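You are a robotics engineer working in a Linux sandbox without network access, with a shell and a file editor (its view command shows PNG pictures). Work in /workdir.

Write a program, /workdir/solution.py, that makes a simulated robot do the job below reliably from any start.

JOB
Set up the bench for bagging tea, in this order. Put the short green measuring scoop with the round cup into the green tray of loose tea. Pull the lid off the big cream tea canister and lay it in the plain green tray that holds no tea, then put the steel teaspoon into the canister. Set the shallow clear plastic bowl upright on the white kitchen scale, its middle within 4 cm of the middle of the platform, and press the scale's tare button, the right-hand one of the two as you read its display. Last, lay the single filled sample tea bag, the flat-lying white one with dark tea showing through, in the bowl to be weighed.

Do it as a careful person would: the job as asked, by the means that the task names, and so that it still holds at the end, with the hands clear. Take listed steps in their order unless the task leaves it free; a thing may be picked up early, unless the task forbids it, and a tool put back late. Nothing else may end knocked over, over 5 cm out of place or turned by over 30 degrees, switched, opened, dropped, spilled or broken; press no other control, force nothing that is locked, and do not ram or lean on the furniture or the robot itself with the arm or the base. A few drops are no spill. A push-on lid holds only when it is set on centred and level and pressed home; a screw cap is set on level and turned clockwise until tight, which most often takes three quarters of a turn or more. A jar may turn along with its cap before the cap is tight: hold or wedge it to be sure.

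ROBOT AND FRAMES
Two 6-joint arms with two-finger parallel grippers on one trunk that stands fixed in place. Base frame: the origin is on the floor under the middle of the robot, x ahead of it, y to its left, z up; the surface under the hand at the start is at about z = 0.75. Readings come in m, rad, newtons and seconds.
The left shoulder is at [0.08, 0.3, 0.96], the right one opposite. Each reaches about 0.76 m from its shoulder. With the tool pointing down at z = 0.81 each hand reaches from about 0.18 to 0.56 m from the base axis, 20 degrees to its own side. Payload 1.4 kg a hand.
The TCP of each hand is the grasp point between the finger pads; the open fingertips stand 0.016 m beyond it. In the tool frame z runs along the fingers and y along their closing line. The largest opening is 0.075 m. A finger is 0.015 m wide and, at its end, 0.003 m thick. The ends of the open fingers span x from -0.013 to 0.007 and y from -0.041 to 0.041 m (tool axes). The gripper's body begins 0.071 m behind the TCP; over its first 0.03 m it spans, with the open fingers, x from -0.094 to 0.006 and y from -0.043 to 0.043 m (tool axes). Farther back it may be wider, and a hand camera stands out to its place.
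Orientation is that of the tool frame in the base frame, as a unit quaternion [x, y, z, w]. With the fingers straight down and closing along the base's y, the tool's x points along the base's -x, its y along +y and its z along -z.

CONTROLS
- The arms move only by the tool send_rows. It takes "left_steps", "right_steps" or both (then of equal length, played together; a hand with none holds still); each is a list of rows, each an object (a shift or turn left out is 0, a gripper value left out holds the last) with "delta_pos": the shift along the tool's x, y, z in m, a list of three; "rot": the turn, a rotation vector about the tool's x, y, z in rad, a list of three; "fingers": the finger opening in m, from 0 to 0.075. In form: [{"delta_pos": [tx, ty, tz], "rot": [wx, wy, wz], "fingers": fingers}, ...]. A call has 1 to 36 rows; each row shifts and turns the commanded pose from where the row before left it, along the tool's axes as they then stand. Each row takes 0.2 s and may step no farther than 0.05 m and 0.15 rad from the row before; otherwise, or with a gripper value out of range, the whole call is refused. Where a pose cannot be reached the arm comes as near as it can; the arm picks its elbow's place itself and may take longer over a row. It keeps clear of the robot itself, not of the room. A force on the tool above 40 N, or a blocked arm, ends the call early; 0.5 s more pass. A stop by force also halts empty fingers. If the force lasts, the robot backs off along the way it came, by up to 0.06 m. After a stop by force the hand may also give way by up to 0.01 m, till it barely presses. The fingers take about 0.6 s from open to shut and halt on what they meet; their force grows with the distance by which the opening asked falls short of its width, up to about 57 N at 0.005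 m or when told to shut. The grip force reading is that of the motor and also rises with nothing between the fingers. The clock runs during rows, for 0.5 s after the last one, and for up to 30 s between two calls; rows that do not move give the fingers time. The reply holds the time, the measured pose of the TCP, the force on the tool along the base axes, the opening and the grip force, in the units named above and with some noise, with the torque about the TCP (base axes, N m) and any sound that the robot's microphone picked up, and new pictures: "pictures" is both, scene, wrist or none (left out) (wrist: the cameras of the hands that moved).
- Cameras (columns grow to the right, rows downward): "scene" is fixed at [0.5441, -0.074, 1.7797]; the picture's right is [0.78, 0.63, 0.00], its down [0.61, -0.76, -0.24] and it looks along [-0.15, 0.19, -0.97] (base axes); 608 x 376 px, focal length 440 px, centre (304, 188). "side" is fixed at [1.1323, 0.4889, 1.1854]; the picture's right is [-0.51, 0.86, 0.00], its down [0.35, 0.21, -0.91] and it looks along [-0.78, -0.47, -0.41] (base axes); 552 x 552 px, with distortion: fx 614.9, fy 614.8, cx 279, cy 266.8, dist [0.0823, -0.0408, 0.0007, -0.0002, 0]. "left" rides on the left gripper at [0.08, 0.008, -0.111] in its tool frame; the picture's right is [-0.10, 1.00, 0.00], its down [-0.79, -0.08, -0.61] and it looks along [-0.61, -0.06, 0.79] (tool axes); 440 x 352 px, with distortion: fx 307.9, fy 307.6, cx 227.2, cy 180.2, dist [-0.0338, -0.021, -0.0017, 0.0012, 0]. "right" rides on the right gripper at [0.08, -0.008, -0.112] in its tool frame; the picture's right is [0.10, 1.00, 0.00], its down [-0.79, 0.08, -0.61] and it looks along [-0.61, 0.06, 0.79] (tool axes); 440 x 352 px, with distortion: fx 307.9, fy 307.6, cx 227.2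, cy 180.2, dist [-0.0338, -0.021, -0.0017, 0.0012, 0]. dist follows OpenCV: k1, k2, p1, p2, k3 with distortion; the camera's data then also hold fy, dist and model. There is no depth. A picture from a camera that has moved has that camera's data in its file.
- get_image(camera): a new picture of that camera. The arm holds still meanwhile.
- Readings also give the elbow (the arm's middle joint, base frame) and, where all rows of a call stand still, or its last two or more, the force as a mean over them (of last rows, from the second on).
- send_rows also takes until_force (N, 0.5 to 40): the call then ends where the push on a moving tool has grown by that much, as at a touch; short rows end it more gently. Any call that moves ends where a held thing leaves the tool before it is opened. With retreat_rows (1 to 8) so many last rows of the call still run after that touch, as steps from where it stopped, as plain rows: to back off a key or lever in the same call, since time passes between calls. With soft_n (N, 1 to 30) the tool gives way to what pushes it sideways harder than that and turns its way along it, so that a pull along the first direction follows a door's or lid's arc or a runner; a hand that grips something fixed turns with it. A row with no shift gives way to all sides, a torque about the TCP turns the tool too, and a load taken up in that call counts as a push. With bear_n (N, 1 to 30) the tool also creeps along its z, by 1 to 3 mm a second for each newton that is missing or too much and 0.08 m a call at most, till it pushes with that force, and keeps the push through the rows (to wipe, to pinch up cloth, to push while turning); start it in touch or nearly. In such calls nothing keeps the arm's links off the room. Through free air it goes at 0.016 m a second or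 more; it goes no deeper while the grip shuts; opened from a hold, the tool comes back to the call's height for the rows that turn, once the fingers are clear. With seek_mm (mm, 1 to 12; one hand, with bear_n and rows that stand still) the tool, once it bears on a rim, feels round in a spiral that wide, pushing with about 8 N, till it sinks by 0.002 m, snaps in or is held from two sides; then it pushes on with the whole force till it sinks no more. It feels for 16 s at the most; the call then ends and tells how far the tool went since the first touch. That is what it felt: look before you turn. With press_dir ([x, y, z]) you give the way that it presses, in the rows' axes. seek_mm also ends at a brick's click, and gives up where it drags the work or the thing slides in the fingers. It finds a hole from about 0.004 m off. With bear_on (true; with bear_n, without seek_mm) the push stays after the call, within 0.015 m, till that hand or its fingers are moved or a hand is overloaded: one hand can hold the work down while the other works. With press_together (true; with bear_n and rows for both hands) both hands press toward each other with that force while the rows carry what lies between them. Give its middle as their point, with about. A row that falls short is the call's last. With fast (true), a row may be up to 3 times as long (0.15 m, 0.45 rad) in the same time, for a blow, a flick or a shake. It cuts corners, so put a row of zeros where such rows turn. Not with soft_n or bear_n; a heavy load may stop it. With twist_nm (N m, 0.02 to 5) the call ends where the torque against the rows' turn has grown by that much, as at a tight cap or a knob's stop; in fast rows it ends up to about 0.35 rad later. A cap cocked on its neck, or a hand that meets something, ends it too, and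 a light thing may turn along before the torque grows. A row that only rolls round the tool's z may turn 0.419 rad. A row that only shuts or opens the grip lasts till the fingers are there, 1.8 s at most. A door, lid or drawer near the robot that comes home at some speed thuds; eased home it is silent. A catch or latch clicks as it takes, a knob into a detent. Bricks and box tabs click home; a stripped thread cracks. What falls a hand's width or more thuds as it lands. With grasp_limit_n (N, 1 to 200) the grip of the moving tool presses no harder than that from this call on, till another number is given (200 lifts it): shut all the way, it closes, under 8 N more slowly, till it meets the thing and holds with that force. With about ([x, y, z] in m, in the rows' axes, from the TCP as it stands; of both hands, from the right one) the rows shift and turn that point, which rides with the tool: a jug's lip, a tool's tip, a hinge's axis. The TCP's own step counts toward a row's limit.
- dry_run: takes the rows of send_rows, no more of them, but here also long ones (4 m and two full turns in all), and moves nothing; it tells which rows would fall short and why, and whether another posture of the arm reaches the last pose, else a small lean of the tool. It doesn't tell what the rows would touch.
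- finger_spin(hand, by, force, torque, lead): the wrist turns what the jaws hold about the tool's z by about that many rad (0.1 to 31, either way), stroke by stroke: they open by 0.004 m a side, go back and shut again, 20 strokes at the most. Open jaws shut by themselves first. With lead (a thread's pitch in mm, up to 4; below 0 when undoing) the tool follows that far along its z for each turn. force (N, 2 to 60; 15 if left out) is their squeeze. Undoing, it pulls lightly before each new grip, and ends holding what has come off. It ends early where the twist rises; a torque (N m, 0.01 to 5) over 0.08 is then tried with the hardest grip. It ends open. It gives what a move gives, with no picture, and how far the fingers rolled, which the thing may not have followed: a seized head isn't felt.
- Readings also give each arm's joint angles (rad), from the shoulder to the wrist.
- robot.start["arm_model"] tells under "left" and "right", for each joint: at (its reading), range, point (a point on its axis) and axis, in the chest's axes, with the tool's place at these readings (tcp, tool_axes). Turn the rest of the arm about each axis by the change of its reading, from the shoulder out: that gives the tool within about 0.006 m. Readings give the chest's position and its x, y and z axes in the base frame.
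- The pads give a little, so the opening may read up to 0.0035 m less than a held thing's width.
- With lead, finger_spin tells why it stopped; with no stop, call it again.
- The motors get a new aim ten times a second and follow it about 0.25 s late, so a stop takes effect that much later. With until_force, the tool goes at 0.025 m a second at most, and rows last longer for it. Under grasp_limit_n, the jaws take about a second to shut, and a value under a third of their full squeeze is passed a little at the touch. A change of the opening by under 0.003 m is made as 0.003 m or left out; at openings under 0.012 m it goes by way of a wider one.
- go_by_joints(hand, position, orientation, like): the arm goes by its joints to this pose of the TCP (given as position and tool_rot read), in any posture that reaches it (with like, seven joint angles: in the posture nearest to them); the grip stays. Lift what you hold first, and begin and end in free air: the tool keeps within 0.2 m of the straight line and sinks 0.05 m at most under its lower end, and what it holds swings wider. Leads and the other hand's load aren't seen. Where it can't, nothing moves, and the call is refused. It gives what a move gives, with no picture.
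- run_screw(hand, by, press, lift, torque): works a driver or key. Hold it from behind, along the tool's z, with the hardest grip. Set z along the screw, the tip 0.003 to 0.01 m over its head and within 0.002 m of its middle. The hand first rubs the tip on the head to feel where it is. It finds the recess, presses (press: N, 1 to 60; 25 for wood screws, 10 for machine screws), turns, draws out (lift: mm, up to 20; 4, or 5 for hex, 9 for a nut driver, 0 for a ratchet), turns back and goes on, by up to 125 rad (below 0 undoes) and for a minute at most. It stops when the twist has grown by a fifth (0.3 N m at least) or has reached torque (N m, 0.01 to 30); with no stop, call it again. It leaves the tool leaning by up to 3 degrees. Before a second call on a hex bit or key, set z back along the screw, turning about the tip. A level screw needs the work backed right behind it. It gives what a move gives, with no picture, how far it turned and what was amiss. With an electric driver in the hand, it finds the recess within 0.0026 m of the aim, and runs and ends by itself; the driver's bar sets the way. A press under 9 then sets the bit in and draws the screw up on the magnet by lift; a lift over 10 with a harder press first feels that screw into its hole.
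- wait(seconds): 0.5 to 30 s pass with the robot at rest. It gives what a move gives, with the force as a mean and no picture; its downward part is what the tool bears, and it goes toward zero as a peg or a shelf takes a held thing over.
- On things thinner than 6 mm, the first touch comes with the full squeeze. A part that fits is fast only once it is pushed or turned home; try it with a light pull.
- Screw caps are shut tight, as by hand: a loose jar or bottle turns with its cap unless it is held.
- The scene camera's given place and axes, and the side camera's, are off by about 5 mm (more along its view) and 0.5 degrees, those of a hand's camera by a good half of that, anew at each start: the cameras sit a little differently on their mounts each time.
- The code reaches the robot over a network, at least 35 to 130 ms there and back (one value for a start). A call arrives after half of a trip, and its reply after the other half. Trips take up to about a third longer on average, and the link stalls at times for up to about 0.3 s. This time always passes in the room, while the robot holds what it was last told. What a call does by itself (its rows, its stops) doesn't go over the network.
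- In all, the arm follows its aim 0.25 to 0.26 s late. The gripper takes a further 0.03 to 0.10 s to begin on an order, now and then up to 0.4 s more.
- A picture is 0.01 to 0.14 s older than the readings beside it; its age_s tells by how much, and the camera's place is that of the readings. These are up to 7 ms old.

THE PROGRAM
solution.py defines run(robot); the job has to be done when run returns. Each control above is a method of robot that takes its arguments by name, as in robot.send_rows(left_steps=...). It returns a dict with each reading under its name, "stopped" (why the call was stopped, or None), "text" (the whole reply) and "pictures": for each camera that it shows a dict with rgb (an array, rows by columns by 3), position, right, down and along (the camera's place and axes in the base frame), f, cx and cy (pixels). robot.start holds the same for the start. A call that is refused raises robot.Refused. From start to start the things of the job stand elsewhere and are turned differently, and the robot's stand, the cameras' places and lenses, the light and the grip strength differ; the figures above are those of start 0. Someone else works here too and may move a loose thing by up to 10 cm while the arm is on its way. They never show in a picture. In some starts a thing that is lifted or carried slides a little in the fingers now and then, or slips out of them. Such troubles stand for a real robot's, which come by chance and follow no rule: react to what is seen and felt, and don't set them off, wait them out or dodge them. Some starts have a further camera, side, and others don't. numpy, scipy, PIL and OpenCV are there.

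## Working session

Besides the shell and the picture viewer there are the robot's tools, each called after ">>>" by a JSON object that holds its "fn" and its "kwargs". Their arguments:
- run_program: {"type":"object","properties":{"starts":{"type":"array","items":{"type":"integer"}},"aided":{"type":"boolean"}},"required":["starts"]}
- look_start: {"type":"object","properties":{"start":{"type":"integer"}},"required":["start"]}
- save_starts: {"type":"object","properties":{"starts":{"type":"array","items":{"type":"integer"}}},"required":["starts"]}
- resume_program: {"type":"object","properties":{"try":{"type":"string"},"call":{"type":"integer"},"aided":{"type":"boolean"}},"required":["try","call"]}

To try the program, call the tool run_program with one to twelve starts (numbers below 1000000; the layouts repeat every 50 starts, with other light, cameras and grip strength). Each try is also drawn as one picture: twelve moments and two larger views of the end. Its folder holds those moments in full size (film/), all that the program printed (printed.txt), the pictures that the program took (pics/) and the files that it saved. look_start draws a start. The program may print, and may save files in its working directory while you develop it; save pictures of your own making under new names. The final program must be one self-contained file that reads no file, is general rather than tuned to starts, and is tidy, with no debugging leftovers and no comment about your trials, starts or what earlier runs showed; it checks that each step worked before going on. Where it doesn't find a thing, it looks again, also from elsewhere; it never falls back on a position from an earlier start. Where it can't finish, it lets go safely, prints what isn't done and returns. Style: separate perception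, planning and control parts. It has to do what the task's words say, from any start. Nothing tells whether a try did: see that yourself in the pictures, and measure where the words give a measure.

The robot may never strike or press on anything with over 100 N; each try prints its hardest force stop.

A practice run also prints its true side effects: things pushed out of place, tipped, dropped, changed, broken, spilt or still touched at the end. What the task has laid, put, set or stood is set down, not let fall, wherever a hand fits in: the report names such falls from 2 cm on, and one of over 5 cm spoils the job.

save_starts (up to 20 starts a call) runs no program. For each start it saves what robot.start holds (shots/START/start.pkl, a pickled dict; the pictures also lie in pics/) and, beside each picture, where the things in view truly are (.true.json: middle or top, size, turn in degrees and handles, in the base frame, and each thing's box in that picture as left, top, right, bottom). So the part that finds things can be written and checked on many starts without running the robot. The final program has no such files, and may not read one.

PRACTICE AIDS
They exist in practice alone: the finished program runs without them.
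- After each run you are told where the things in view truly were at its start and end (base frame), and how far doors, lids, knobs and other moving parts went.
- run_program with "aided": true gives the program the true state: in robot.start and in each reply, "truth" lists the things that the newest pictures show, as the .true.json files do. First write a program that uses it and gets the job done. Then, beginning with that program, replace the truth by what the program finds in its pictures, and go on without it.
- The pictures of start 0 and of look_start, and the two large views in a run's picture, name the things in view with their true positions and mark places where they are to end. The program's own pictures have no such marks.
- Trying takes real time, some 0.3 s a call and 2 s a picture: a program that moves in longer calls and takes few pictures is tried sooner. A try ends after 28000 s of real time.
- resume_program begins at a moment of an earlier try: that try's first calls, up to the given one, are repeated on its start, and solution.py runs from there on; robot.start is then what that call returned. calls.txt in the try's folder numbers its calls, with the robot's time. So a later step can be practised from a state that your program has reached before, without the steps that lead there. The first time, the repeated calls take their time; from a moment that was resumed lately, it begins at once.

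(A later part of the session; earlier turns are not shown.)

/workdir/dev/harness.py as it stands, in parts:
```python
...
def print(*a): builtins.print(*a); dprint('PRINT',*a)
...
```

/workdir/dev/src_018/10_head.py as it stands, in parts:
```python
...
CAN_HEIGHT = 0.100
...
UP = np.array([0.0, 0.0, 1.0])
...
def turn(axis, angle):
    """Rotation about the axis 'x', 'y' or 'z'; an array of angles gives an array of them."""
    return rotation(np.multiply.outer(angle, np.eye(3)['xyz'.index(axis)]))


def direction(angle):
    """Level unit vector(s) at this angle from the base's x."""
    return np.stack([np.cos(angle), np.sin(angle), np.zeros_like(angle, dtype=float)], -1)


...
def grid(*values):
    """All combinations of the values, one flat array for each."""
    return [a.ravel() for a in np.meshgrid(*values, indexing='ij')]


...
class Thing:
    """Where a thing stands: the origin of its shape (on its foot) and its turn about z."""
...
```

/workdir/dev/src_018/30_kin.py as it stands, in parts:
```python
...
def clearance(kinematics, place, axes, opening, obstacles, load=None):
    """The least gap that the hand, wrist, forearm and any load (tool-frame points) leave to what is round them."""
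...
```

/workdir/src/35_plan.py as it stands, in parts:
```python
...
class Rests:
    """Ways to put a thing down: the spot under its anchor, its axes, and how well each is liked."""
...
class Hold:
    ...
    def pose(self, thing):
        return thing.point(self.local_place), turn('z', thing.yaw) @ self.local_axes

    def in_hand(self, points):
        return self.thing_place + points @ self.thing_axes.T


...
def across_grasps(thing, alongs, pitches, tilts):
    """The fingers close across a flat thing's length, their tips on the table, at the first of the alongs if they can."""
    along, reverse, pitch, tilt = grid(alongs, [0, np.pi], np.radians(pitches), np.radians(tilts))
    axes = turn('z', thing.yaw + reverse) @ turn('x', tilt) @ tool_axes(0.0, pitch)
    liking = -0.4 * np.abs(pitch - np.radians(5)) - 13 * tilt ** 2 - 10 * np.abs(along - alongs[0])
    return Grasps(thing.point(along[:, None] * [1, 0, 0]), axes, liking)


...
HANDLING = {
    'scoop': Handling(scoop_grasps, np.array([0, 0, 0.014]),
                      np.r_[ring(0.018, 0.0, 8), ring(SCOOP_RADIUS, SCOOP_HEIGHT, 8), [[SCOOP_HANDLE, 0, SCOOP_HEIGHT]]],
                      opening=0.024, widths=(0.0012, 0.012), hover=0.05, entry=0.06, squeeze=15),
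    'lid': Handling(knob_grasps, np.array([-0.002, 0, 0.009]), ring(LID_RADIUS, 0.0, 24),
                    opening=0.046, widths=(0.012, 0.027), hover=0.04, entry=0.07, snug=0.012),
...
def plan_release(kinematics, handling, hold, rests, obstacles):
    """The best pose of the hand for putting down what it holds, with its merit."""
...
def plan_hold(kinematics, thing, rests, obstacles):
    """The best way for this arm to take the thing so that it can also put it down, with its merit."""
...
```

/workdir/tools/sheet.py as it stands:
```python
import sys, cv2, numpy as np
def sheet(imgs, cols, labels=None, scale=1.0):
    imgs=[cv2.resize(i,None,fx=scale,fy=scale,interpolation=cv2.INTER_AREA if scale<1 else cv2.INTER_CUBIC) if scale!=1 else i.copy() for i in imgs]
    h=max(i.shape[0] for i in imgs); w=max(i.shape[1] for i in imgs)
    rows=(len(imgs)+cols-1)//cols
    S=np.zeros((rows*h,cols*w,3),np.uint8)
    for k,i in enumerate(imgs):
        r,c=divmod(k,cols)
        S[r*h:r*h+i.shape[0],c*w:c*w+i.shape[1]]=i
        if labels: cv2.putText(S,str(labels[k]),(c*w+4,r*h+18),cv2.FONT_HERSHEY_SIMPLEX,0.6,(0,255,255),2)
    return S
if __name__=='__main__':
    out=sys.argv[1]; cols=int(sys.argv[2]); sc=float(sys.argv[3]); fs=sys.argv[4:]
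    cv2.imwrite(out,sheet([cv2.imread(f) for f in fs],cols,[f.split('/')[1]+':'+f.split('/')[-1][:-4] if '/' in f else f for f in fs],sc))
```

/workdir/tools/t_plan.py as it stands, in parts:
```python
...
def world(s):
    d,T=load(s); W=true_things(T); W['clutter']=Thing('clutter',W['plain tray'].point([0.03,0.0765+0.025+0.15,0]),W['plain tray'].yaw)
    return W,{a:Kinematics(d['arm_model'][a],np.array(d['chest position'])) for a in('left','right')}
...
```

View /workdir/view/a.png

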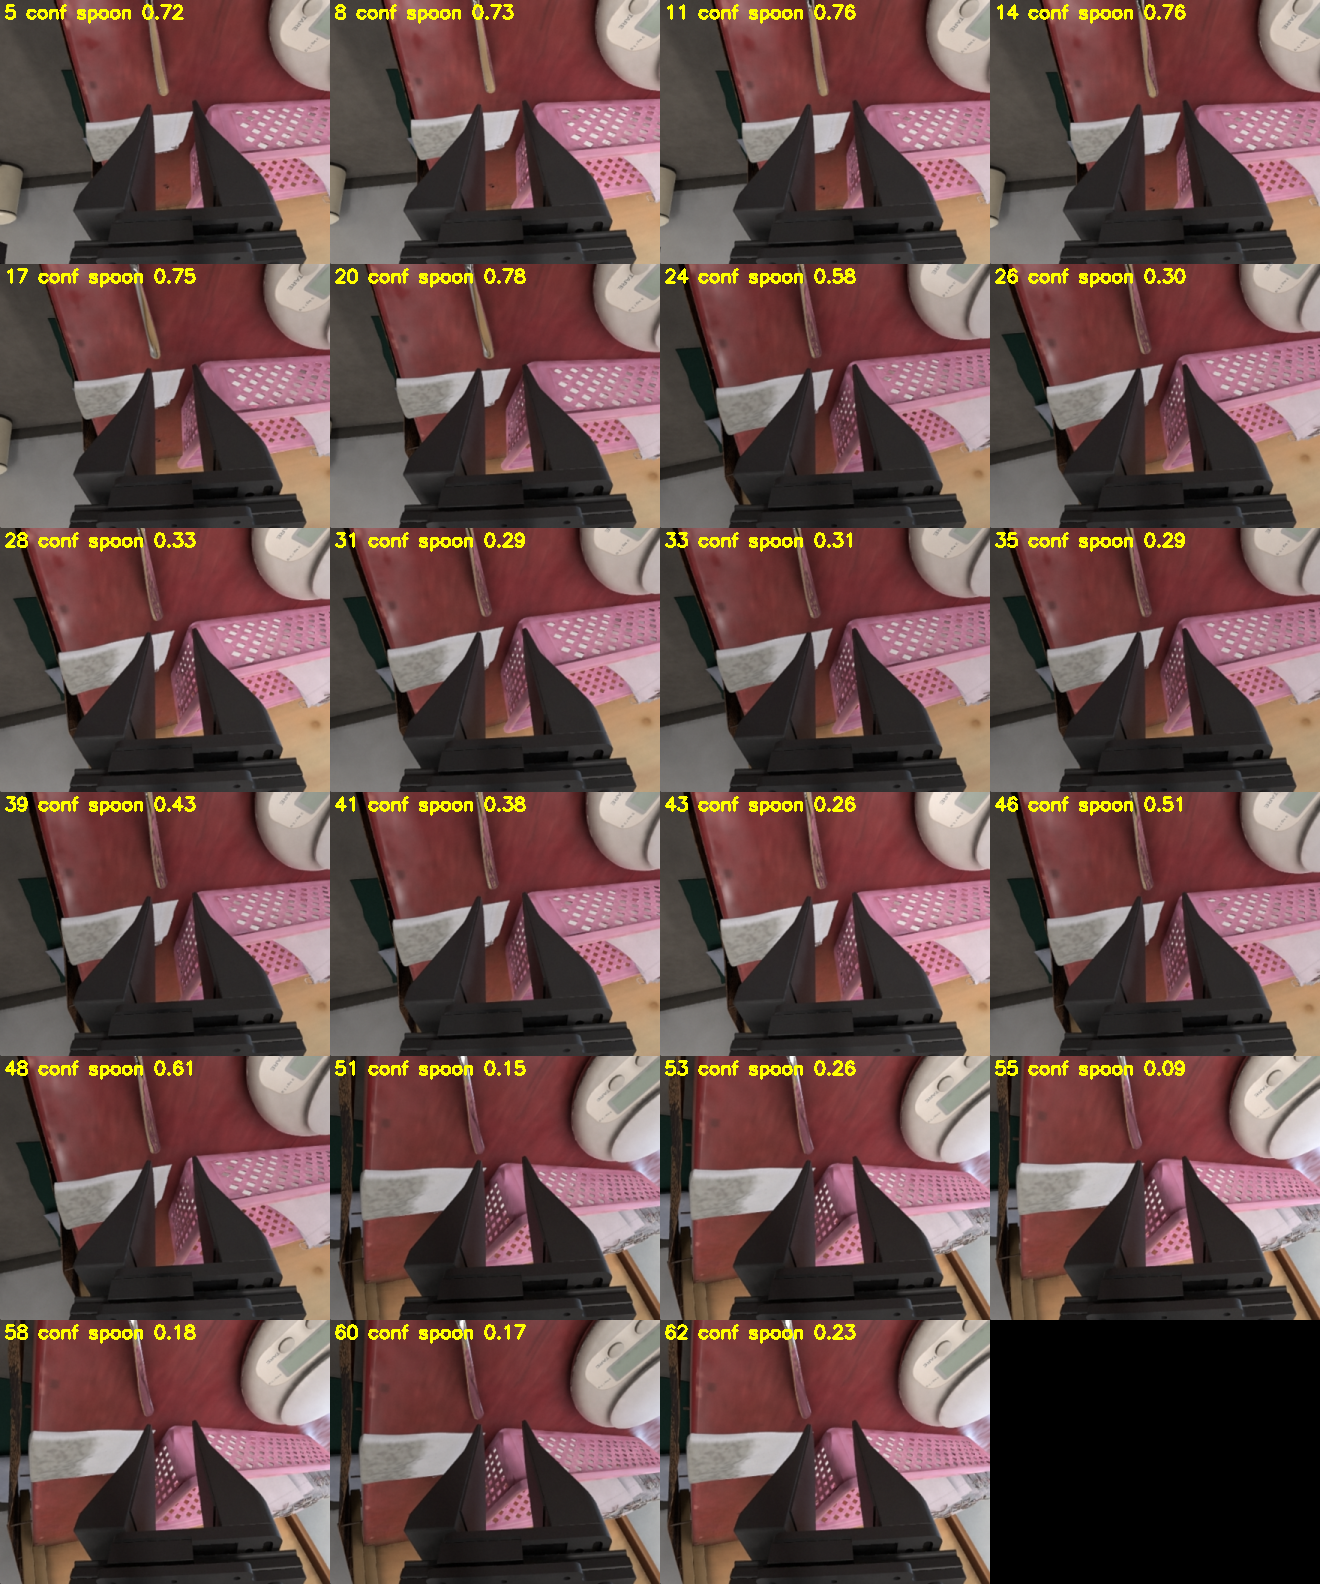

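```bash
cd /workdir/tools && cat > t_along.py <<'E'
from t_plan import *
import lib
def rests_(canister):
    height, slant, toward, spin = grid([0.01, 0.02,0.03], np.radians([20, 28, 36]), *[np.radians(np.arange(0, 360, 15))] * 2)
    axes = turn('z', toward) @ turn('y', np.pi / 2 - slant) @ turn('x', spin)
    past_middle = np.maximum((CAN_HEIGHT + 0.01 - height) * np.tan(slant) - 0.044, 0.0)
    return Rests(canister.place + height[:, None] * UP + past_middle[:, None] * direction(toward), axes,
                 -0.5 * np.abs(slant - np.radians(28)) - 20 * (height - 0.01))
for s in (0,1,2,3,4,5,6,8,11,13,14,17,19,22,25,29,30,31,36,38):
    W,K=world(s); W['canister']=Thing('open canister',W['canister'].place)
    for n in('lid','scoop'): del W[n]
    sp=W.pop('spoon'); obs=list(W.values()); r=rests_(W['canister']); out=[]; h=HANDLING['spoon']
    for al in (-0.036,-0.026,-0.018):
        h.grasps=lambda t,hd: across_grasps(t,[al],np.arange(-40,41,5),[-8,0,8])
        v,hold,side=max(((*plan_hold(k,sp,r,obs),n) for n,k in K.items()),key=lambda x:x[0])
        if not hold: out.append('none'); continue
        p,A=hold.pose(sp); rv,rp,rA=plan_release(K[side],h,hold,r,obs); tip=(rp+hold.in_hand(h.body)@rA.T)[:,2].min()-0.75
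        out.append('%s %.2f tilt%3.0f pit%3.0f h%2.0f gap%2.0f |'%(side[0],v,np.degrees(np.arcsin(A[2,1])),np.degrees(np.arcsin(A[:,2]@direction(sp.yaw))),1000*tip,1000*clearance(K[side],rp,rA,h.opening,obs)))
    print('%2d'%s,'yaw%4.0f'%np.degrees(sp.yaw),*out,flush=True)
E
time python3 t_along.py
```

```text
 0 yaw  89 l -0.28 tilt  0 pit-15 h10 gap10 | l -0.38 tilt  0 pit-15 h20 gap14 | l -0.45 tilt  0 pit-10 h20 gap12 |
 1 yaw  74 l -0.67 tilt  8 pit-15 h10 gap 9 | l -0.76 tilt  8 pit-15 h20 gap11 | l -0.89 tilt  8 pit-10 h20 gap 9 |
 2 yaw   0 l -0.26 tilt  0 pit 25 h10 gap14 | l -0.29 tilt  0 pit 30 h10 gap12 | l -0.26 tilt  0 pit 35 h10 gap15 |
 3 yaw   0 l -0.71 tilt  0 pit 10 h10 gap 1 | l -0.60 tilt  0 pit 10 h10 gap 1 | l -0.71 tilt  0 pit 20 h20 gap 8 |
 4 yaw   0 l -0.32 tilt  0 pit 35 h10 gap16 | l -0.31 tilt  0 pit 35 h10 gap16 | l -0.26 tilt  0 pit 35 h10 gap15 |
 5 yaw  63 r -0.64 tilt  0 pit 35 h30 gap16 | r -0.82 tilt  0 pit 40 h10 gap 1 | r -1.07 tilt -8 pit 40 h10 gap 2 |
 6 yaw  83 r -0.53 tilt  0 pit 15 h10 gap16 | r -0.59 tilt  0 pit 15 h10 gap16 | r -0.60 tilt  0 pit 20 h10 gap14 |
 8 yaw -94 r -0.11 tilt  0 pit -5 h10 gap16 | r -0.04 tilt  0 pit -5 h10 gap14 | r -0.08 tilt  0 pit  0 h10 gap14 |
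11 yaw  62 l -0.40 tilt  8 pit-10 h10 gap15 | l -0.39 tilt  8 pit -5 h10 gap12 | l -0.56 tilt  8 pit -5 h20 gap15 |
13 yaw  94 r -0.43 tilt  8 pit -5 h10 gap14 | r -0.41 tilt  0 pit -5 h10 gap14 | r -0.55 tilt  8 pit -0 h10 gap10 |
14 yaw  81 r -0.55 tilt  0 pit 15 h10 gap16 | r -0.61 tilt  0 pit 15 h10 gap16 | r -0.66 tilt  0 pit 15 h10 gap14 |
17 yaw 102 l -0.59 tilt  0 pit-25 h20 gap11 | r -0.53 tilt  0 pit -5 h10 gap14 | r -0.69 tilt  0 pit-10 h20 gap12 |
19 yaw   0 l -0.39 tilt  0 pit 40 h10 gap16 | l -0.46 tilt  0 pit 40 h10 gap15 | l -0.48 tilt  0 pit 40 h10 gap15 |
22 yaw   0 l -0.58 tilt  0 pit 10 h10 gap14 | l -0.60 tilt  0 pit 10 h10 gap13 | l -0.61 tilt  0 pit 15 h10 gap16 |
25 yaw  85 l -0.57 tilt  8 pit-15 h10 gap 9 | l -0.71 tilt  0 pit-20 h30 gap12 | l -0.69 tilt  0 pit-20 h30 gap12 |
29 yaw 100 r -0.46 tilt  8 pit-10 h10 gap15 | r -0.45 tilt  8 pit -5 h10 gap12 | r -0.51 tilt  0 pit-10 h20 gap12 |
30 yaw   0 l -0.71 tilt  0 pit 10 h10 gap 1 | l -0.60 tilt  0 pit 10 h10 gap 1 | l -0.71 tilt  0 pit 20 h20 gap 8 |
31 yaw 102 r -0.34 tilt  0 pit-10 h10 gap16 | r -0.31 tilt  0 pit -5 h10 gap14 | r -0.53 tilt  0 pit  0 h10 gap14 |
36 yaw  83 r -0.21 tilt  0 pit 10 h10 gap14 | r -0.25 tilt  0 pit 10 h10 gap13 | r -0.27 tilt  0 pit  5 h10 gap17 |
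38 yaw-101 r -0.10 tilt  0 pit -5 h10 gap16 | r -0.04 tilt  0 pit -5 h10 gap14 | r -0.08 tilt  0 pit  0 h10 gap14 |
real	1m9.545s
user	1m7.728s
sys	0m1.044s
```

```bash
cd /workdir && ls && wc -l src/*.py && cat build.sh && cat src/10_head.py
```

```text
__pycache__
build.sh
dev
pics
runs
shots
solution.py
src
start0
tools
view
  149 src/10_head.py
  495 src/20_vision.py
  227 src/30_kin.py
  204 src/35_plan.py
  147 src/40_control.py
  184 src/45_bench.py
  327 src/50_job.py
 1733 total
#!/bin/sh
cd /workdir
if [ "$1" = final ]; then cat src/*.py > solution.py; else cat src/*.py dev/truth.py dev/harness.py $1 > solution.py; fi
python3 -m py_compile solution.py
"""Sets up the bench for bagging tea: scoop, lid, teaspoon, bowl, tare button, sample bag.

Parts: measures and geometry, perception, planning, control, and the steps of the job.
All lengths are in metres and all places in the robot's base frame.
"""
import copy
import re
from dataclasses import dataclass, replace
from functools import partial

import cv2
import numpy as np
from scipy.linalg import block_diag
from scipy.spatial.transform import Rotation, Slerp

# =====================================================================================
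# Measures and geometry
# =====================================================================================

TABLE_Z = 0.75
TRAY_HALF = np.array([0.1440, 0.0765])     # half length and half width over the flange
TRAY_FLANGE = 0.012
TRAY_HEIGHT = 0.060
TRAY_FLOOR = 0.004
TEA_DEPTH = 0.018
SCOOP_RADIUS = 0.0252
SCOOP_HEIGHT = 0.025
SCOOP_HANDLE = 0.049                       # from the cup's middle to the handle's end
CAN_RADIUS = 0.058
CAN_HEIGHT = 0.100
LID_RADIUS = 0.061
LID_SEAT = 0.086                           # the lid's lower edge above the canister's foot
KNOB_HEIGHT = 0.038                        # the knob's middle above the lid's lower edge
KNOB_RADIUS = 0.011
SPOON_LENGTH = 0.140
BOWL_RADIUS = 0.0795
BOWL_HEIGHT = 0.038
PLATFORM_RADIUS = 0.052
PLATFORM_HEIGHT = 0.032
TARE_BUTTON = np.array([-0.090, -0.0105, 0.024])   # scale's frame: x away from the reader
BAG_HALF = np.array([0.050, 0.036])
BASKET_HALF = np.array([0.156, 0.068])
BASKET_HEIGHT = 0.073
CLUTTER_HALF = np.array([0.16, 0.15])      # kept clear of beside the plain tray, whatever stands there
CLUTTER_HEIGHT = 0.125
SAFE_LEVEL = TABLE_Z + 0.17                # an empty hand at this height passes over everything

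OPEN = 0.075
FINGER_TIP = 0.016                         # the fingertips beyond the TCP
UP = np.array([0.0, 0.0, 1.0])
TOOL_DOWN = np.diag([-1.0, 1.0, -1.0])


def rotation(vector):
    return Rotation.from_rotvec(vector).as_matrix()


def rotation_vector(matrix):
    return Rotation.from_matrix(matrix).as_rotvec()


def transposed(matrix):
    return np.swapaxes(matrix, -1, -2)


def turn(axis, angle):
    """Rotation about the axis 'x', 'y' or 'z'; an array of angles gives an array of them."""
    return rotation(np.multiply.outer(angle, np.eye(3)['xyz'.index(axis)]))


def direction(angle):
    """Level unit vector(s) at this angle from the base's x."""
    return np.stack([np.cos(angle), np.sin(angle), np.zeros_like(angle, dtype=float)], -1)


def bearing(vector):
    return np.arctan2(vector[..., 1], vector[..., 0])


def wrap(angle):
    return (angle + np.pi) % (2 * np.pi) - np.pi


def limited(vector, length):
    return vector * min(1.0, length / max(np.linalg.norm(vector), 1e-9))


def level_distance(a, b):
    return float(np.linalg.norm((np.asarray(a) - b)[:2]))


def tool_axes(heading, pitch, roll=0.0, lean=0.0):
    """Tool pointing down, pitched toward the heading, rolled, then leant about its closing line."""
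    return turn('z', heading) @ turn('y', -pitch) @ TOOL_DOWN @ turn('z', roll) @ turn('y', lean)


def ring(radius, z=0.0, count=48, middle=(0.0, 0.0)):
    return direction(np.arange(count) * 2 * np.pi / count) * radius + [middle[0], middle[1], z]


def path(corners, step=0.004):
    """Evenly spaced points along the line through these corners."""
    corners = np.array(corners, float)
    run = np.r_[0, np.cumsum(np.linalg.norm(np.diff(corners, axis=0), axis=1))]
    count = max(1, round(run[-1] / step))
    at = (np.arange(count) + 0.5) * run[-1] / count
    return np.stack([np.interp(at, run, column) for column in corners.T], 1)


def frame(half, z, step=0.008, middle=0.0):
    """Points round a level rectangle."""
    return path([(middle + a * half[0], b * half[1], z) for a, b in ((1, 1), (-1, 1), (-1, -1), (1, -1), (1, 1))], step)


def both_sides(points):
    """The points, then their mirror image about the x-z plane in reverse order."""
    return np.r_[points, points[::-1] * [1, -1, 1]]


def grid(*values):
    """All combinations of the values, one flat array for each."""
    return [a.ravel() for a in np.meshgrid(*values, indexing='ij')]


def apply(axes, vector):
    """Turns vector(s) by rotation(s)."""
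    return np.einsum('...ij,...j->...i', axes, vector)


@dataclass
class Thing:
    """Where a thing stands: the origin of its shape (on its foot) and its turn about z."""
    kind: str
    place: np.ndarray
    yaw: float = 0.0
    level: float = TABLE_Z      # the height of what it stands on

    def point(self, local):
        return self.place + np.asarray(local) @ turn('z', self.yaw).T

    def shifted(self, vector):
        return replace(self, place=self.place + vector)

    def local(self, point):
        return (np.asarray(point) - self.place) @ turn('z', self.yaw)


def standing(kind, place, level):
    return Thing(kind, np.r_[place[:2], level], level=level)
```

```bash
cd /workdir && cat src/20_vision.py
```

```text
# =====================================================================================
# Perception
# =====================================================================================

def ramp(values, zero, one):
    return np.clip((values - zero) / (one - zero), 0, 1)


def colour_cues(rgb):
    """Channels in which outlines show as steps, and soft classes (0 to 1) of the bench's colours."""
    red, green, blue = cv2.split(cv2.GaussianBlur(rgb.astype(np.float32), (0, 0), 0.7))
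    low, high = np.minimum(np.minimum(red, green), blue), np.maximum(np.maximum(red, green), blue)
    reddish, bluish = np.log((red + 8) / (green + 8)), np.log((blue + 8) / (green + 8))
    return {
        'whiteness': low, 'brightness': high, 'redness': red - green, 'greenness': green - (red + blue) / 2,
        'pale': ramp(low, 70, 115) * ramp(np.abs(reddish), 0.22, 0.12) * ramp(bluish, -0.30, -0.18),
        'green': ramp(-reddish - bluish, 0.40, 0.75) * ramp(reddish, -0.05, -0.15),
        'red': ramp(reddish, 0.10, 0.38),
        'pink': ramp(reddish, 0.12, 0.22) * ramp(reddish, 0.60, 0.45) * ramp(bluish, 0.02, 0.08) * ramp(low, 60, 90),
        'wood': ramp(reddish, 0.05, 0.14) * ramp(reddish, 0.50, 0.38) * ramp(bluish, -0.13, -0.24) * ramp(high, 60, 100),
        'dark': ramp(high, 90, 55),
    }


def sample(image, pixels):
    pixels = pixels.astype(np.float32)
    return cv2.remap(image, pixels[..., 0], pixels[..., 1], cv2.INTER_LINEAR)


class View:
    """A picture freed of distortion, its camera's pose, and which of its pixels are clear.

    The camera may truly be turned about the pivot, by a twist of the given covariance.
    """

    def __init__(self, picture):
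        self.focal = np.array([picture['f'], picture.get('fy', picture['f'])])
        self.centre = np.array([picture['cx'], picture['cy']])
        lens = np.array([[self.focal[0], 0, self.centre[0]], [0, self.focal[1], self.centre[1]], [0, 0, 1]])
        distortion = np.array(picture.get('dist', np.zeros(5)), float)
        self.rgb = cv2.undistort(picture['rgb'], lens, distortion)
        self.cues = colour_cues(self.rgb)
        whole = cv2.undistort(np.ones(self.rgb.shape[:2], np.float32), lens, distortion)
        self.clear = cv2.erode((whole > 0.99).astype(np.float32), np.ones((3, 3)))
        self.position = np.array(picture['position'])
        self.axes = Rotation.from_matrix(np.transpose([picture[key] for key in ('right', 'down', 'along')])).as_matrix()
        self.pivot, self.twist_covariance = self.position, np.eye(3) * 1e-8

    def without(self, points):
        view = copy.copy(self)
        view.clear = self.clear.copy()
        view.hide(points)
        return view

    def twisted(self, twist):
        view = copy.copy(self)
        view.position = self.pivot + rotation(twist) @ (self.position - self.pivot)
        view.axes = rotation(twist) @ self.axes
        return view

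    def depth(self, points):
        return (points - self.position) @ self.axes[:, 2]

    def project(self, points):
        local = (points - self.position) @ self.axes
        return local[..., :2] / np.maximum(local[..., 2:], 1e-3) * self.focal + self.centre

    def hide(self, points, margin=0.0):
        """Marks the pixels of the convex solid through these points, grown by the margin, as not clear."""
        points = (points[:, None] + margin * ring(1.0, count=8) @ self.axes.T).reshape(-1, 3)
        points = points[self.depth(points) > 0.02]
        if len(points) > 2:
            cv2.fillConvexPoly(self.clear, cv2.convexHull(np.round(self.project(points)).astype(np.int32)), 0.0)


# ----- What the things look like -----------------------------------------------------

@dataclass
class Patch:
    """Level points of a thing that show one colour class, or with expected=False don't."""
    cue: str
    points: np.ndarray
    expected: bool = True


@dataclass
class Outline:
    """A closed line on a thing, or the silhouette of the convex solid through the points."""
    cue: str
    points: np.ndarray
    sign: int = 1          # 1: the cue is higher inside, -1: lower inside, 0: either
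    solid: bool = False


@dataclass
class Looks:
    patches: list          # to find the thing by
    outlines: list         # to measure it by
    sure: float            # the least quality of a sighting that is believed
    period: float = 2 * np.pi     # the turn after which its patches are the same; 0: round
    wobble: float = 1e-4          # how far it may be tilted
    top: float = 0.0              # the height of the point about which that is measured


def egg(z, grow=0.0, count=64):
    """The outline of the scale's body, round the middle of its platform."""
    x, y, _ = ring(1.0, count=count).T
    return np.c_[(0.088 + grow) * x - 0.023, (0.0674 + grow + 0.006 * x) * y, np.full(count, z)]


def ball(radius, half_height, z):
    return np.concatenate([ring(radius * np.cos(a), z + half_height * np.sin(a), 32) for a in np.linspace(-1.4, 1.4, 15)])


def tray_looks(with_tea):
    patches = [Patch('green', frame(TRAY_HALF - 0.007, TRAY_HEIGHT, 0.02)),
               Patch('green', frame(TRAY_HALF + 0.005, TRAY_HEIGHT, 0.02), False),
               Patch('dark', frame((0.08, 0.02), 0.04, 0.03), with_tea)]
    return Looks(patches, [Outline('greenness', frame(TRAY_HALF + 0.001, TRAY_HEIGHT))], 0.50, np.pi)


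def lid_looks(seat):
    patches = [Patch('wood', ring(0.005, seat + KNOB_HEIGHT, 6)),
               Patch('pale', np.r_[ring(0.032, seat + 0.02, 8), ring(0.05, seat + 0.02, 16)])]
    body = np.r_[ring(0.0602, seat, 96), ring(0.0602, seat + 0.017, 96), ring(0.056, seat + 0.021, 96)]
    outlines = [Outline('whiteness', body, 1, True), Outline('whiteness', ball(0.0108, 0.008, seat + 0.039), -1, True)]
    return Looks(patches, outlines, 0.45, 0.0, 0.1, seat + KNOB_HEIGHT)


def open_canister_looks():
    patches = [Patch('dark', np.r_[ring(0.05, CAN_HEIGHT, 24), ring(0.03, CAN_HEIGHT, 8)]),
               Patch('edge', ring(CAN_RADIUS - 0.002, CAN_HEIGHT)), Patch('dark', ring(0.0585, CAN_HEIGHT, 24), False)]
    return Looks(patches, [Outline('brightness', ring(CAN_RADIUS - 0.0015, CAN_HEIGHT, 96), -1)], 0.60, 0.0)


def scoop_looks():
    handle = both_sides(path([(0.027, 0.0074, 0.0245), (0.046, 0.0055, 0.0245), (0.0486, 0.003, 0.0245),
                              (0.0486, 0.0, 0.0245)], 0.003))
    rim = ring(0.0256, SCOOP_HEIGHT)
    patches = [Patch('green', ring(0.019, SCOOP_HEIGHT, 12)), Patch('edge', rim), Patch('edge', handle)]
    return Looks(patches, [Outline('brightness', rim, 0), Outline('whiteness', handle, 0)], 0.64)


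def scoop_on_tea_looks():
    """A bright green disc with tea round it, wider than the head of the long spoon that also lies there."""
    edge, inner = ring(0.021, 0.02, 16), ring(0.012, 0.02, 8)
    return Looks([Patch('green', np.r_[edge, inner]), Patch('dark', np.r_[edge, inner], False), Patch('dark', edge, False),
                  Patch('dark', ring(0.035, 0.02, 24))], [], 0.82, 0.0)


def spoon_looks():
    handle = both_sides(path([(-0.069, 0.0, 0.0034), (-0.069, 0.002, 0.0034), (-0.065, 0.005, 0.0034),
                              (-0.02, 0.0035, 0.0087), (0.026, 0.0022, 0.0145)]))
    head = ring(1.0, count=24) * [0.0214, 0.0141, 0] + [0.048, 0, 0.0105]
    patches = [Patch('red', path([(-0.064, 0, 0.006), (0.02, 0, 0.006)], 0.006), False),
               Patch('red', both_sides(path([(-0.064, 0.011, 0.006), (0.02, 0.011, 0.006)], 0.012))),
               Patch('red', both_sides(path([(0.04, 0.007, 0.01), (0.058, 0.006, 0.01)], 0.006)), False),
               Patch('red', both_sides(path([(0.03, 0.02, 0.01), (0.06, 0.022, 0.01)], 0.01)))]
    return Looks(patches, [Outline('redness', handle, -1), Outline('redness', head, -1)], 0.60)


def bowl_looks():
    patches = [Patch('pale', np.r_[ring(0.073, BOWL_HEIGHT, 32), ring(0.04, BOWL_HEIGHT, 12)]),
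               Patch('pale', ring(0.087, BOWL_HEIGHT, 32), False)]
    return Looks(patches, [Outline('whiteness', ring(0.0802, BOWL_HEIGHT, 96))], 0.60, 0.0)


def scale_looks(front_only):
    """The whole scale, or the front that still shows while the bowl stands on it."""
    def shown(points):
        return points[points[:, 0] < -0.055] if front_only else points

    display = frame((0.0105, 0.0232), 0.025, 0.004, -0.0702)
    patches = [Patch('pale', shown(egg(0.016, -0.007, 48))), Patch('pale', shown(egg(0.016, 0.008, 48)), False),
               Patch('edge', display)]
    outlines = [Outline('whiteness', display, -1), Outline('whiteness', shown(np.r_[egg(0.011), egg(0.0173)]), 1, True)]
    outlines += [Outline('whiteness', ring(0.006, 0.0227, 16, (-0.09, y)), -1) for y in (-0.0105, 0.0105)]
    if not front_only:
        patches.append(Patch('edge', ring(0.0533, PLATFORM_HEIGHT, 32)))
        outlines.append(Outline('whiteness', ring(0.0533, PLATFORM_HEIGHT, 64)))
    return Looks(patches, outlines, 0.52)


def bag_looks():
    seam = path([(-0.043, 0.0352, 0.0095), (-0.025, 0.0344, 0.009), (0, 0.0366, 0.008), (0.042, 0.0376, 0.007)])
    outline = np.r_[seam, path([(0.0516, 0.033, 0.007), (0.0516, -0.012, 0.007)]), seam[::-1] * [1, -1, 1],
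                    path([(-0.0494, -0.026, 0.0045), (-0.0494, 0.026, 0.0045)])]
    patches = [Patch('pale', np.r_[frame(BAG_HALF - 0.008, 0.008, 0.012), ring(0.012, 0.008, 4)]),
               Patch('pale', frame(BAG_HALF + 0.008, 0.008, 0.012), False),
               Patch('red', both_sides(path([(-0.04, 0.046, 0.008), (0.045, 0.046, 0.008)], 0.012)))]
    return Looks(patches, [Outline('whiteness', outline)], 0.70, np.pi)


def basket_looks():
    patches = [Patch('pink', frame(BASKET_HALF - 0.005, BASKET_HEIGHT, 0.02)),
               Patch('pink', frame(BASKET_HALF + 0.008, BASKET_HEIGHT, 0.02), False),
               Patch('red', frame((0.08, 0.015), 0.05, 0.03), False)]
    return Looks(patches, [Outline('whiteness', frame(BASKET_HALF, BASKET_HEIGHT))], 0.42, np.pi)


LOOKS = {'tea tray': tray_looks(True), 'plain tray': tray_looks(False), 'scoop': scoop_looks(),
         'canister': lid_looks(LID_SEAT), 'open canister': open_canister_looks(), 'lid': lid_looks(0.0),
         'spoon': spoon_looks(), 'bowl': bowl_looks(), 'scale': scale_looks(False), 'scale front': scale_looks(True),
         'bag': bag_looks(), 'basket': basket_looks(), 'scoop on tea': scoop_on_tea_looks()}


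# ----- Finding a thing ---------------------------------------------------------------

CELL = 0.002
EDGE_DIRECTIONS = 8


def outward_normals(loop):
    along = np.roll(loop, -1, 0) - np.roll(loop, 1, 0)
    normals = np.c_[along[:, 1], -along[:, 0]] / (np.linalg.norm(along, axis=1, keepdims=True) + 1e-9)
    return normals * np.sign(cv2.contourArea(loop.astype(np.float32), oriented=True))


def agreement_maps(view, patch, xs, ys, foot):
    """Seen from above at the patch's height: how well each cell agrees with the patch, from 0 to 1.

    An 'edge' patch has one map for each direction of its line. Hidden cells count half.
    """
    pixels = view.project(np.stack(np.broadcast_arrays(xs, ys[:, None], foot + patch.points[0, 2]), -1))
    if patch.cue == 'edge':
        shade = cv2.GaussianBlur(sample(view.cues['brightness'] + view.cues['whiteness'], pixels), (0, 0), 0.7)
        slope = cv2.Sobel(shade, cv2.CV_32F, 1, 0) + 1j * cv2.Sobel(shade, cv2.CV_32F, 0, 1)
        doubled = slope ** 2 / (np.abs(slope) ** 2 + 25 ** 2)
        angles = np.arange(EDGE_DIRECTIONS) * np.pi / EDGE_DIRECTIONS
        maps = [0.5 + 0.5 * (doubled * np.exp(-2j * angle)).real.astype(np.float32) for angle in angles]
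    else:
        shown = sample(view.cues[patch.cue], pixels)
        maps = [shown if patch.expected else 1 - shown]
    return 0.5 + (np.array(maps) - 0.5) * sample(view.clear, pixels)


def search(view, guess, span, yaws=None, pull=0.0):
    """Slides and turns a thing's patches within the span of the guess. Gives the best pose and its score, 0 to 1.

    The pull is the share of its score that a pose loses at the end of the span.
    """
    looks, foot = LOOKS[guess.kind], guess.place[2]
    size = max(np.linalg.norm(patch.points[:, :2], axis=1).max() for patch in looks.patches)
    border = int(size / CELL) + 2
    stride = 2 if size > 0.1 else 1
    columns, rows = 2 * (np.broadcast_to(span, 2) / CELL).astype(int) + 1
    xs, ys = (middle + CELL * (np.arange(-border, count + border) - count // 2)
              for middle, count in zip(guess.place, (columns, rows)))
    maps = [agreement_maps(view, patch, xs, ys, foot) for patch in looks.patches]
    nearness = 1 - pull * np.hypot(np.linspace(-1, 1, columns), np.linspace(-1, 1, rows)[:, None])[::stride, ::stride]
    best, best_score = None, -1.0
    if yaws is None:
        yaws = np.linspace(0, looks.period, int(looks.period * size / (2 * stride * CELL)) + 1, endpoint=False)
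    for yaw in yaws:
        score = nearness
        for patch, layers in zip(looks.patches, maps):
            points = (patch.points @ turn('z', yaw).T)[:, :2]
            chosen = np.round(bearing(outward_normals(points)) / np.pi * len(layers)).astype(int) % len(layers)
            total = np.zeros(nearness.shape, np.float32)
            for layer, (column, row) in zip(chosen, np.round(points / CELL).astype(int) + border):
                total += layers[layer, row:row + rows:stride, column:column + columns:stride]
            score = score * total / len(points)
        row, column = np.unravel_index(score.argmax(), score.shape)
        if score[row, column] > best_score:
            best_score = score[row, column]
            best = replace(guess, place=np.array([xs[border + column * stride], ys[border + row * stride], foot]), yaw=yaw)
    return best, float(max(best_score, 0.0)) ** (1 / len(maps))


# ----- Measuring a thing -------------------------------------------------------------

def nearest_edges(view, outline, pixels, normals, reach):
    """For each point of an outline: how far off along its normal the best edge is, and how strong."""
    steps = np.arange(-reach - 1, reach + 1.01, 0.5)
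    probes = pixels[:, None] + normals[:, None] * steps[:, None]
    profiles = sample(view.cues[outline.cue], probes)
    clear = sample(view.clear, probes) > 0.99
    falls = (profiles[:, :-4] - profiles[:, 4:]) * (clear[:, :-4] & clear[:, 4:])
    falls = (falls * outline.sign if outline.sign else np.abs(falls)) * np.exp(-0.5 * (steps[2:-2] / reach) ** 2)
    return steps[2:-2][falls.argmax(1)], falls.max(1), clear[:, len(steps) // 2]


def fit(view, outlines, world_points, start, prior, covariance, play):
    """Changes a state, from start on, until the outlines lie on edges of the picture.

    world_points(points, state) places the outlines; play is how far off they may be at the start.
    Gives the state, its covariance, the share of the outlines in clear view, and the share of
    that which lies on an edge.
    """
    state, information = np.array(start, float), np.linalg.inv(covariance)
    pixels_per_metre = view.focal[0] / max(view.depth(world_points(outlines[0].points, state)).mean(), 0.1)
    finest = max(2.0, 0.0012 * pixels_per_metre)
    for reach in np.r_[np.geomspace(max(play * pixels_per_metre, 4.0), finest, 5), finest]:
        slopes, offsets, strengths, seen = [], [], [], []
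        for outline in outlines:
            points = outline.points
            pixels = view.project(world_points(points, state))
            if outline.solid:
                hull = cv2.convexHull(pixels.astype(np.float32), returnPoints=False).ravel()
                points, pixels = points[hull], pixels[hull]
            normals = outward_normals(pixels)
            for collected, values in zip((offsets, strengths, seen), nearest_edges(view, outline, pixels, normals, reach)):
                collected.append(values)
            nudged = [view.project(world_points(points, state + 1e-5 * unit)) for unit in np.eye(len(state))]
            slopes.append((((nudged - pixels) * normals).sum(-1) / 1e-5).T)
        slopes, offsets, strengths, seen = map(np.concatenate, (slopes, offsets, strengths, seen))
        trust = 0.2 * ramp(strengths, 2, 16) * seen
        step = np.zeros(len(state))
        for _ in range(8):
            misfit = offsets - slopes @ step
            weights = trust / (1 + (2 * misfit / reach) ** 2) ** 2
            normal = slopes.T @ (slopes * weights[:, None]) + information
            step = np.linalg.solve(normal, slopes.T @ (weights * offsets) - information @ (state - prior))
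        state += step
    on_edge = seen & (np.abs(misfit) < 0.65 * finest) & (strengths > 4)
    return state, np.linalg.inv(normal), seen.mean(), on_edge.sum() / max(seen.sum(), 1)


@dataclass
class Sighting:
    thing: Thing
    quality: float
    twist: np.ndarray
    twist_covariance: np.ndarray


def mean_cue(view, cue, points):
    """The mean of a cue over those of the points that are in clear view."""
    pixels = view.project(points)[None]
    clear = sample(view.clear, pixels)
    return float((sample(view.cues[cue], pixels) * clear).sum() / max(clear.sum(), 1.0))


def measure(view, found, twist, expected=None):
    """Fits a thing's pose and the camera's twist together; an expected pose helps to tell them apart.

    Gives the sighting, its quality being the share of the visible outlines that lie on edges, and the share visible.
    """
    looks = LOOKS[found.kind]
    prior = np.r_[found.place[:2], found.level, found.yaw, np.zeros(5)]
    spread = np.array([0.03, 0.03, 0.005, 0.2, looks.wobble, looks.wobble])
    if expected:
        prior[:2], spread[:2] = expected.place[:2], 0.012
        swing = wrap(2 * (expected.yaw - found.yaw)) / 2
        if abs(swing) < 0.12:
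            prior[3], spread[3] = found.yaw + swing, 0.03 + abs(swing)

    def world_points(points, state):
        tilted = looks.top * UP + (points - looks.top * UP) @ rotation([*state[4:6], 0])
        return view.pivot + (Thing(found.kind, state[:3], state[3]).point(tilted) - view.pivot) @ rotation(state[6:])

    start, covariance = np.r_[found.place, found.yaw, 0, 0, twist], block_diag(np.diag(spread ** 2), view.twist_covariance)
    state, covariance, seen, support = fit(view, looks.outlines, world_points, start, prior, covariance, 0.006)
    return Sighting(replace(found, place=state[:3], yaw=wrap(state[3])), support, state[6:], covariance[6:, 6:]), seen


def sight_from(view, twist, guess, span, trusted):
    """Searches and measures with the camera taken as so twisted."""
    found, score = search(view.twisted(twist), guess, span)
    if found.kind == 'bag':     # its tea shows through at one end
        ends = [1 + mean_cue(view.twisted(twist), 'whiteness', found.point(ring(0.012, 0.01, 8, (x, 0)))) for x in (-0.03, 0.03)]
        found.yaw += np.pi * (ends[0] > ends[1])
        score *= ramp(min(ends) / max(ends), 0.96, 0.88)
    doubt = 2 * np.sqrt(np.trace(view.twist_covariance)) * np.linalg.norm(found.place - view.pivot)
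    expected = trusted and level_distance(found.place, guess.place) < 0.02 + doubt
    sighting, seen = measure(view, found, twist, guess if expected else None)
    sighting.quality *= score * ramp(seen, 0.2, 0.5) * (1.2 if expected else 1.0)
    return sighting


def sight(view, guess, span, trusted=False):
    """Looks for a thing within the span of the guess; a trusted guess helps to tell the camera's twist."""
    twists = [np.zeros(3)]
    if np.trace(view.twist_covariance) > np.radians(3) ** 2:
        twists = [np.radians([x, y, 0]) for x in (-3.5, 0, 3.5) for y in (-3.5, 0, 3.5)]
    best = max((sight_from(view, twist, guess, span, trusted) for twist in twists), key=lambda s: s.quality)
    return best if best.quality >= LOOKS[guess.kind].sure else None


def confirm(view, thing):
    """Measures a thing again, from a view that may show only a part of it, if it is still where it was."""
    found, score = search(view, thing, 0.016, thing.yaw + np.radians([-4, 0, 4]), pull=0.25)
    sighting, seen = measure(view, found, np.zeros(3), thing)
    sighting.quality *= ramp(score, 0.45, 0.6) * ramp(seen, 0.1, 0.25)
    return sighting if sighting.quality >= 0.6 else None


# ----- Whether a thing is in its place -----------------------------------------------

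def likeness(before, now, thing):
    """How alike two views from one fixed camera are along a thing's outlines: 1 if the same or hidden, 0 if unrelated."""
    band = np.zeros(now.clear.shape, np.uint8)
    for outline in LOOKS[thing.kind].outlines:
        pixels = np.round(now.project(thing.point(outline.points))).astype(np.int32)
        cv2.polylines(band, [cv2.convexHull(pixels) if outline.solid else pixels], True, 1, 7)
    shown = (band > 0) & (cv2.erode(np.minimum(before.clear, now.clear), np.ones((9, 9))) > 0.5)
    if shown.sum() < 0.12 * band.sum() + 20:
        return 1.0
    logarithms = (np.log(view.rgb.astype(np.float32) + 12) for view in (before, now))
    old, new = ((cv2.GaussianBlur(image, (0, 0), 1) - cv2.GaussianBlur(image, (0, 0), 3))[shown].ravel() for image in logarithms)
    return old @ new / np.sqrt((old @ old) * (new @ new))


def disc(radius, z):
    return np.concatenate([ring(r, z, round(1500 * r)) for r in np.arange(0.005, radius + 1e-6, 0.005)])


def bare_tea(view, tray, spots):
    """For spots in the tray's frame: the share of their surroundings that shows nothing but tea."""
    return np.array([mean_cue(view, 'dark', tray.point(spot + disc(0.035, 0.01))) for spot in spots])


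def scoop_in_tea(view, tray):
    scoop, score = search(view, Thing('scoop on tea', tray.place + TEA_DEPTH * UP), (0.11, 0.045))
    judged('scoop', score, tray.local(scoop.place))
    return score > LOOKS[scoop.kind].sure


def lid_in_tray(view, tray):
    lid, score = search(view, Thing('lid', tray.place + 0.025 * UP), (0.13, 0.08))
    judged('lid', score, tray.local(lid.place))
    return score > 0.6 and (np.abs(tray.local(lid.place)[:2]) < (0.09, 0.028)).all()


def spoon_in_canister(view, canister):
    """The handle hides a piece of the bright rim, or runs inward from the rim as a light streak."""
    rim = view.project(canister.point(ring(CAN_RADIUS - 0.0015, CAN_HEIGHT, 180)))
    _, strengths, seen = nearest_edges(view, LOOKS['open canister'].outlines[0], rim, outward_normals(rim), 2.5)
    shown = np.where(seen, strengths / np.median(strengths[seen]), 1.0)
    start, swing = grid(np.arange(len(rim)), np.radians(np.arange(-40, 41, 2)))
    heading = bearing(rim.mean(0) - rim[start]) + swing
    pixels_per_metre = view.focal[0] / view.depth(canister.place + CAN_HEIGHT * UP)
    along, across = (pixels_per_metre * direction(angle)[:, None, :2] for angle in (heading, heading + np.pi / 2))
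    lines = rim[start, None] + along * np.linspace(0.006, 0.04, 15)[:, None]
    middle, left, right = (sample(view.cues['whiteness'], lines + side * across) + 10 for side in (0, 0.006, -0.006))
    streaks = np.percentile(middle / np.maximum(left, right), 20, axis=1)
    judged('spoon', np.maximum(shown, np.roll(shown, 1)).min(), streaks.max())
    return np.maximum(shown, np.roll(shown, 1)).min() < 0.22 or streaks.max() > 1.22


def bag_in_bowl(view, bowl):
    """The tea in the bag darkens a good part of the bowl's bottom."""
    pixels = view.project(bowl.point(disc(0.05, 0.012)))[None]
    brightness = sample(view.cues['brightness'], pixels)[sample(view.clear, pixels) > 0.99]
    judged('bag', np.percentile(brightness, 15) / np.percentile(brightness, 90), len(brightness))
    return len(brightness) > 100 and np.percentile(brightness, 15) < 0.82 * np.percentile(brightness, 90)


# ----- The cameras on the hands ------------------------------------------------------

# A finger's silhouette from its back round the tip to the edge of its inner face (y = 0), and its root.
FINGER = np.array([(8, 18.1, -42.7), (7, 6.9, -13.1), (6, 2.9, 14.8), (6, 0.5, 15.3), (-4, 0, 15), (-12, 0, 7.3),
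                   (-26, 0, -12.7), (-38, 0, -31.7)]) / 1000
FINGER_ROOT = np.array([(8, 7, -13), (8, 27, -60), (8, 0, -60), (-62, 0, -60), (-26, 0, -13)]) / 1000
PALM = np.array([(x, y, z) for x, z in ((5, -61), (5, -85), (-94, -61)) for y in (-75, 75)]) / 1000


class HandCamera:
    """Learns from each picture how the camera sits on its hand and how the wrist is off its reading."""

    def __init__(self, kinematics):
        self.kinematics = kinematics
        self.mount, self.mount_covariance = np.zeros(3), np.eye(3) * 0.003 ** 2
        self.wrist_axes, self.wrist_covariance = np.eye(3), np.eye(3) * np.radians(3) ** 2

    def view(self, picture, place, axes, opening):
        """The picture with the camera's true pose as far as it is known, from the hand's pose as read."""
        def both_fingers(points):
            return [(points + [0, opening / 2, 0]) * [1, side, 1] for side in (-1, 1)]

        def world_points(points, mount):
            return place + (points + mount) @ axes.T

        view = View(picture)
        if opening > 0.02:
            outlines = [Outline('brightness', points, -1) for points in both_fingers(path(FINGER, 0.0025))]
            covariance = self.mount_covariance + np.eye(3) * 0.0002 ** 2
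            play = 0.001 + np.sqrt(np.trace(covariance))
            mount, covariance, _, support = fit(view, outlines, world_points, self.mount, self.mount, covariance, play)
            if support > 0.6:
                self.mount, self.mount_covariance = mount, covariance
        for solid in (*both_fingers(FINGER[1:7]), *both_fingers(FINGER_ROOT), PALM):
            view.hide(world_points(solid, self.mount), 0.0015)
        self.wrist_axes = axes @ self.kinematics.roll(place, axes).T
        covariance = self.wrist_covariance + np.eye(3) * np.radians(0.4) ** 2
        view.position, view.pivot = view.position - axes @ self.mount, place
        view.twist_covariance = self.wrist_axes @ covariance @ self.wrist_axes.T
        return view.twisted(self.wrist_axes @ self.kinematics.wrist_error)

    def learn(self, sighting):
        """Takes over the twist found in the latest view."""
        self.kinematics.wrist_error += self.wrist_axes.T @ sighting.twist
        self.wrist_covariance = self.wrist_axes.T @ sighting.twist_covariance @ self.wrist_axes
```

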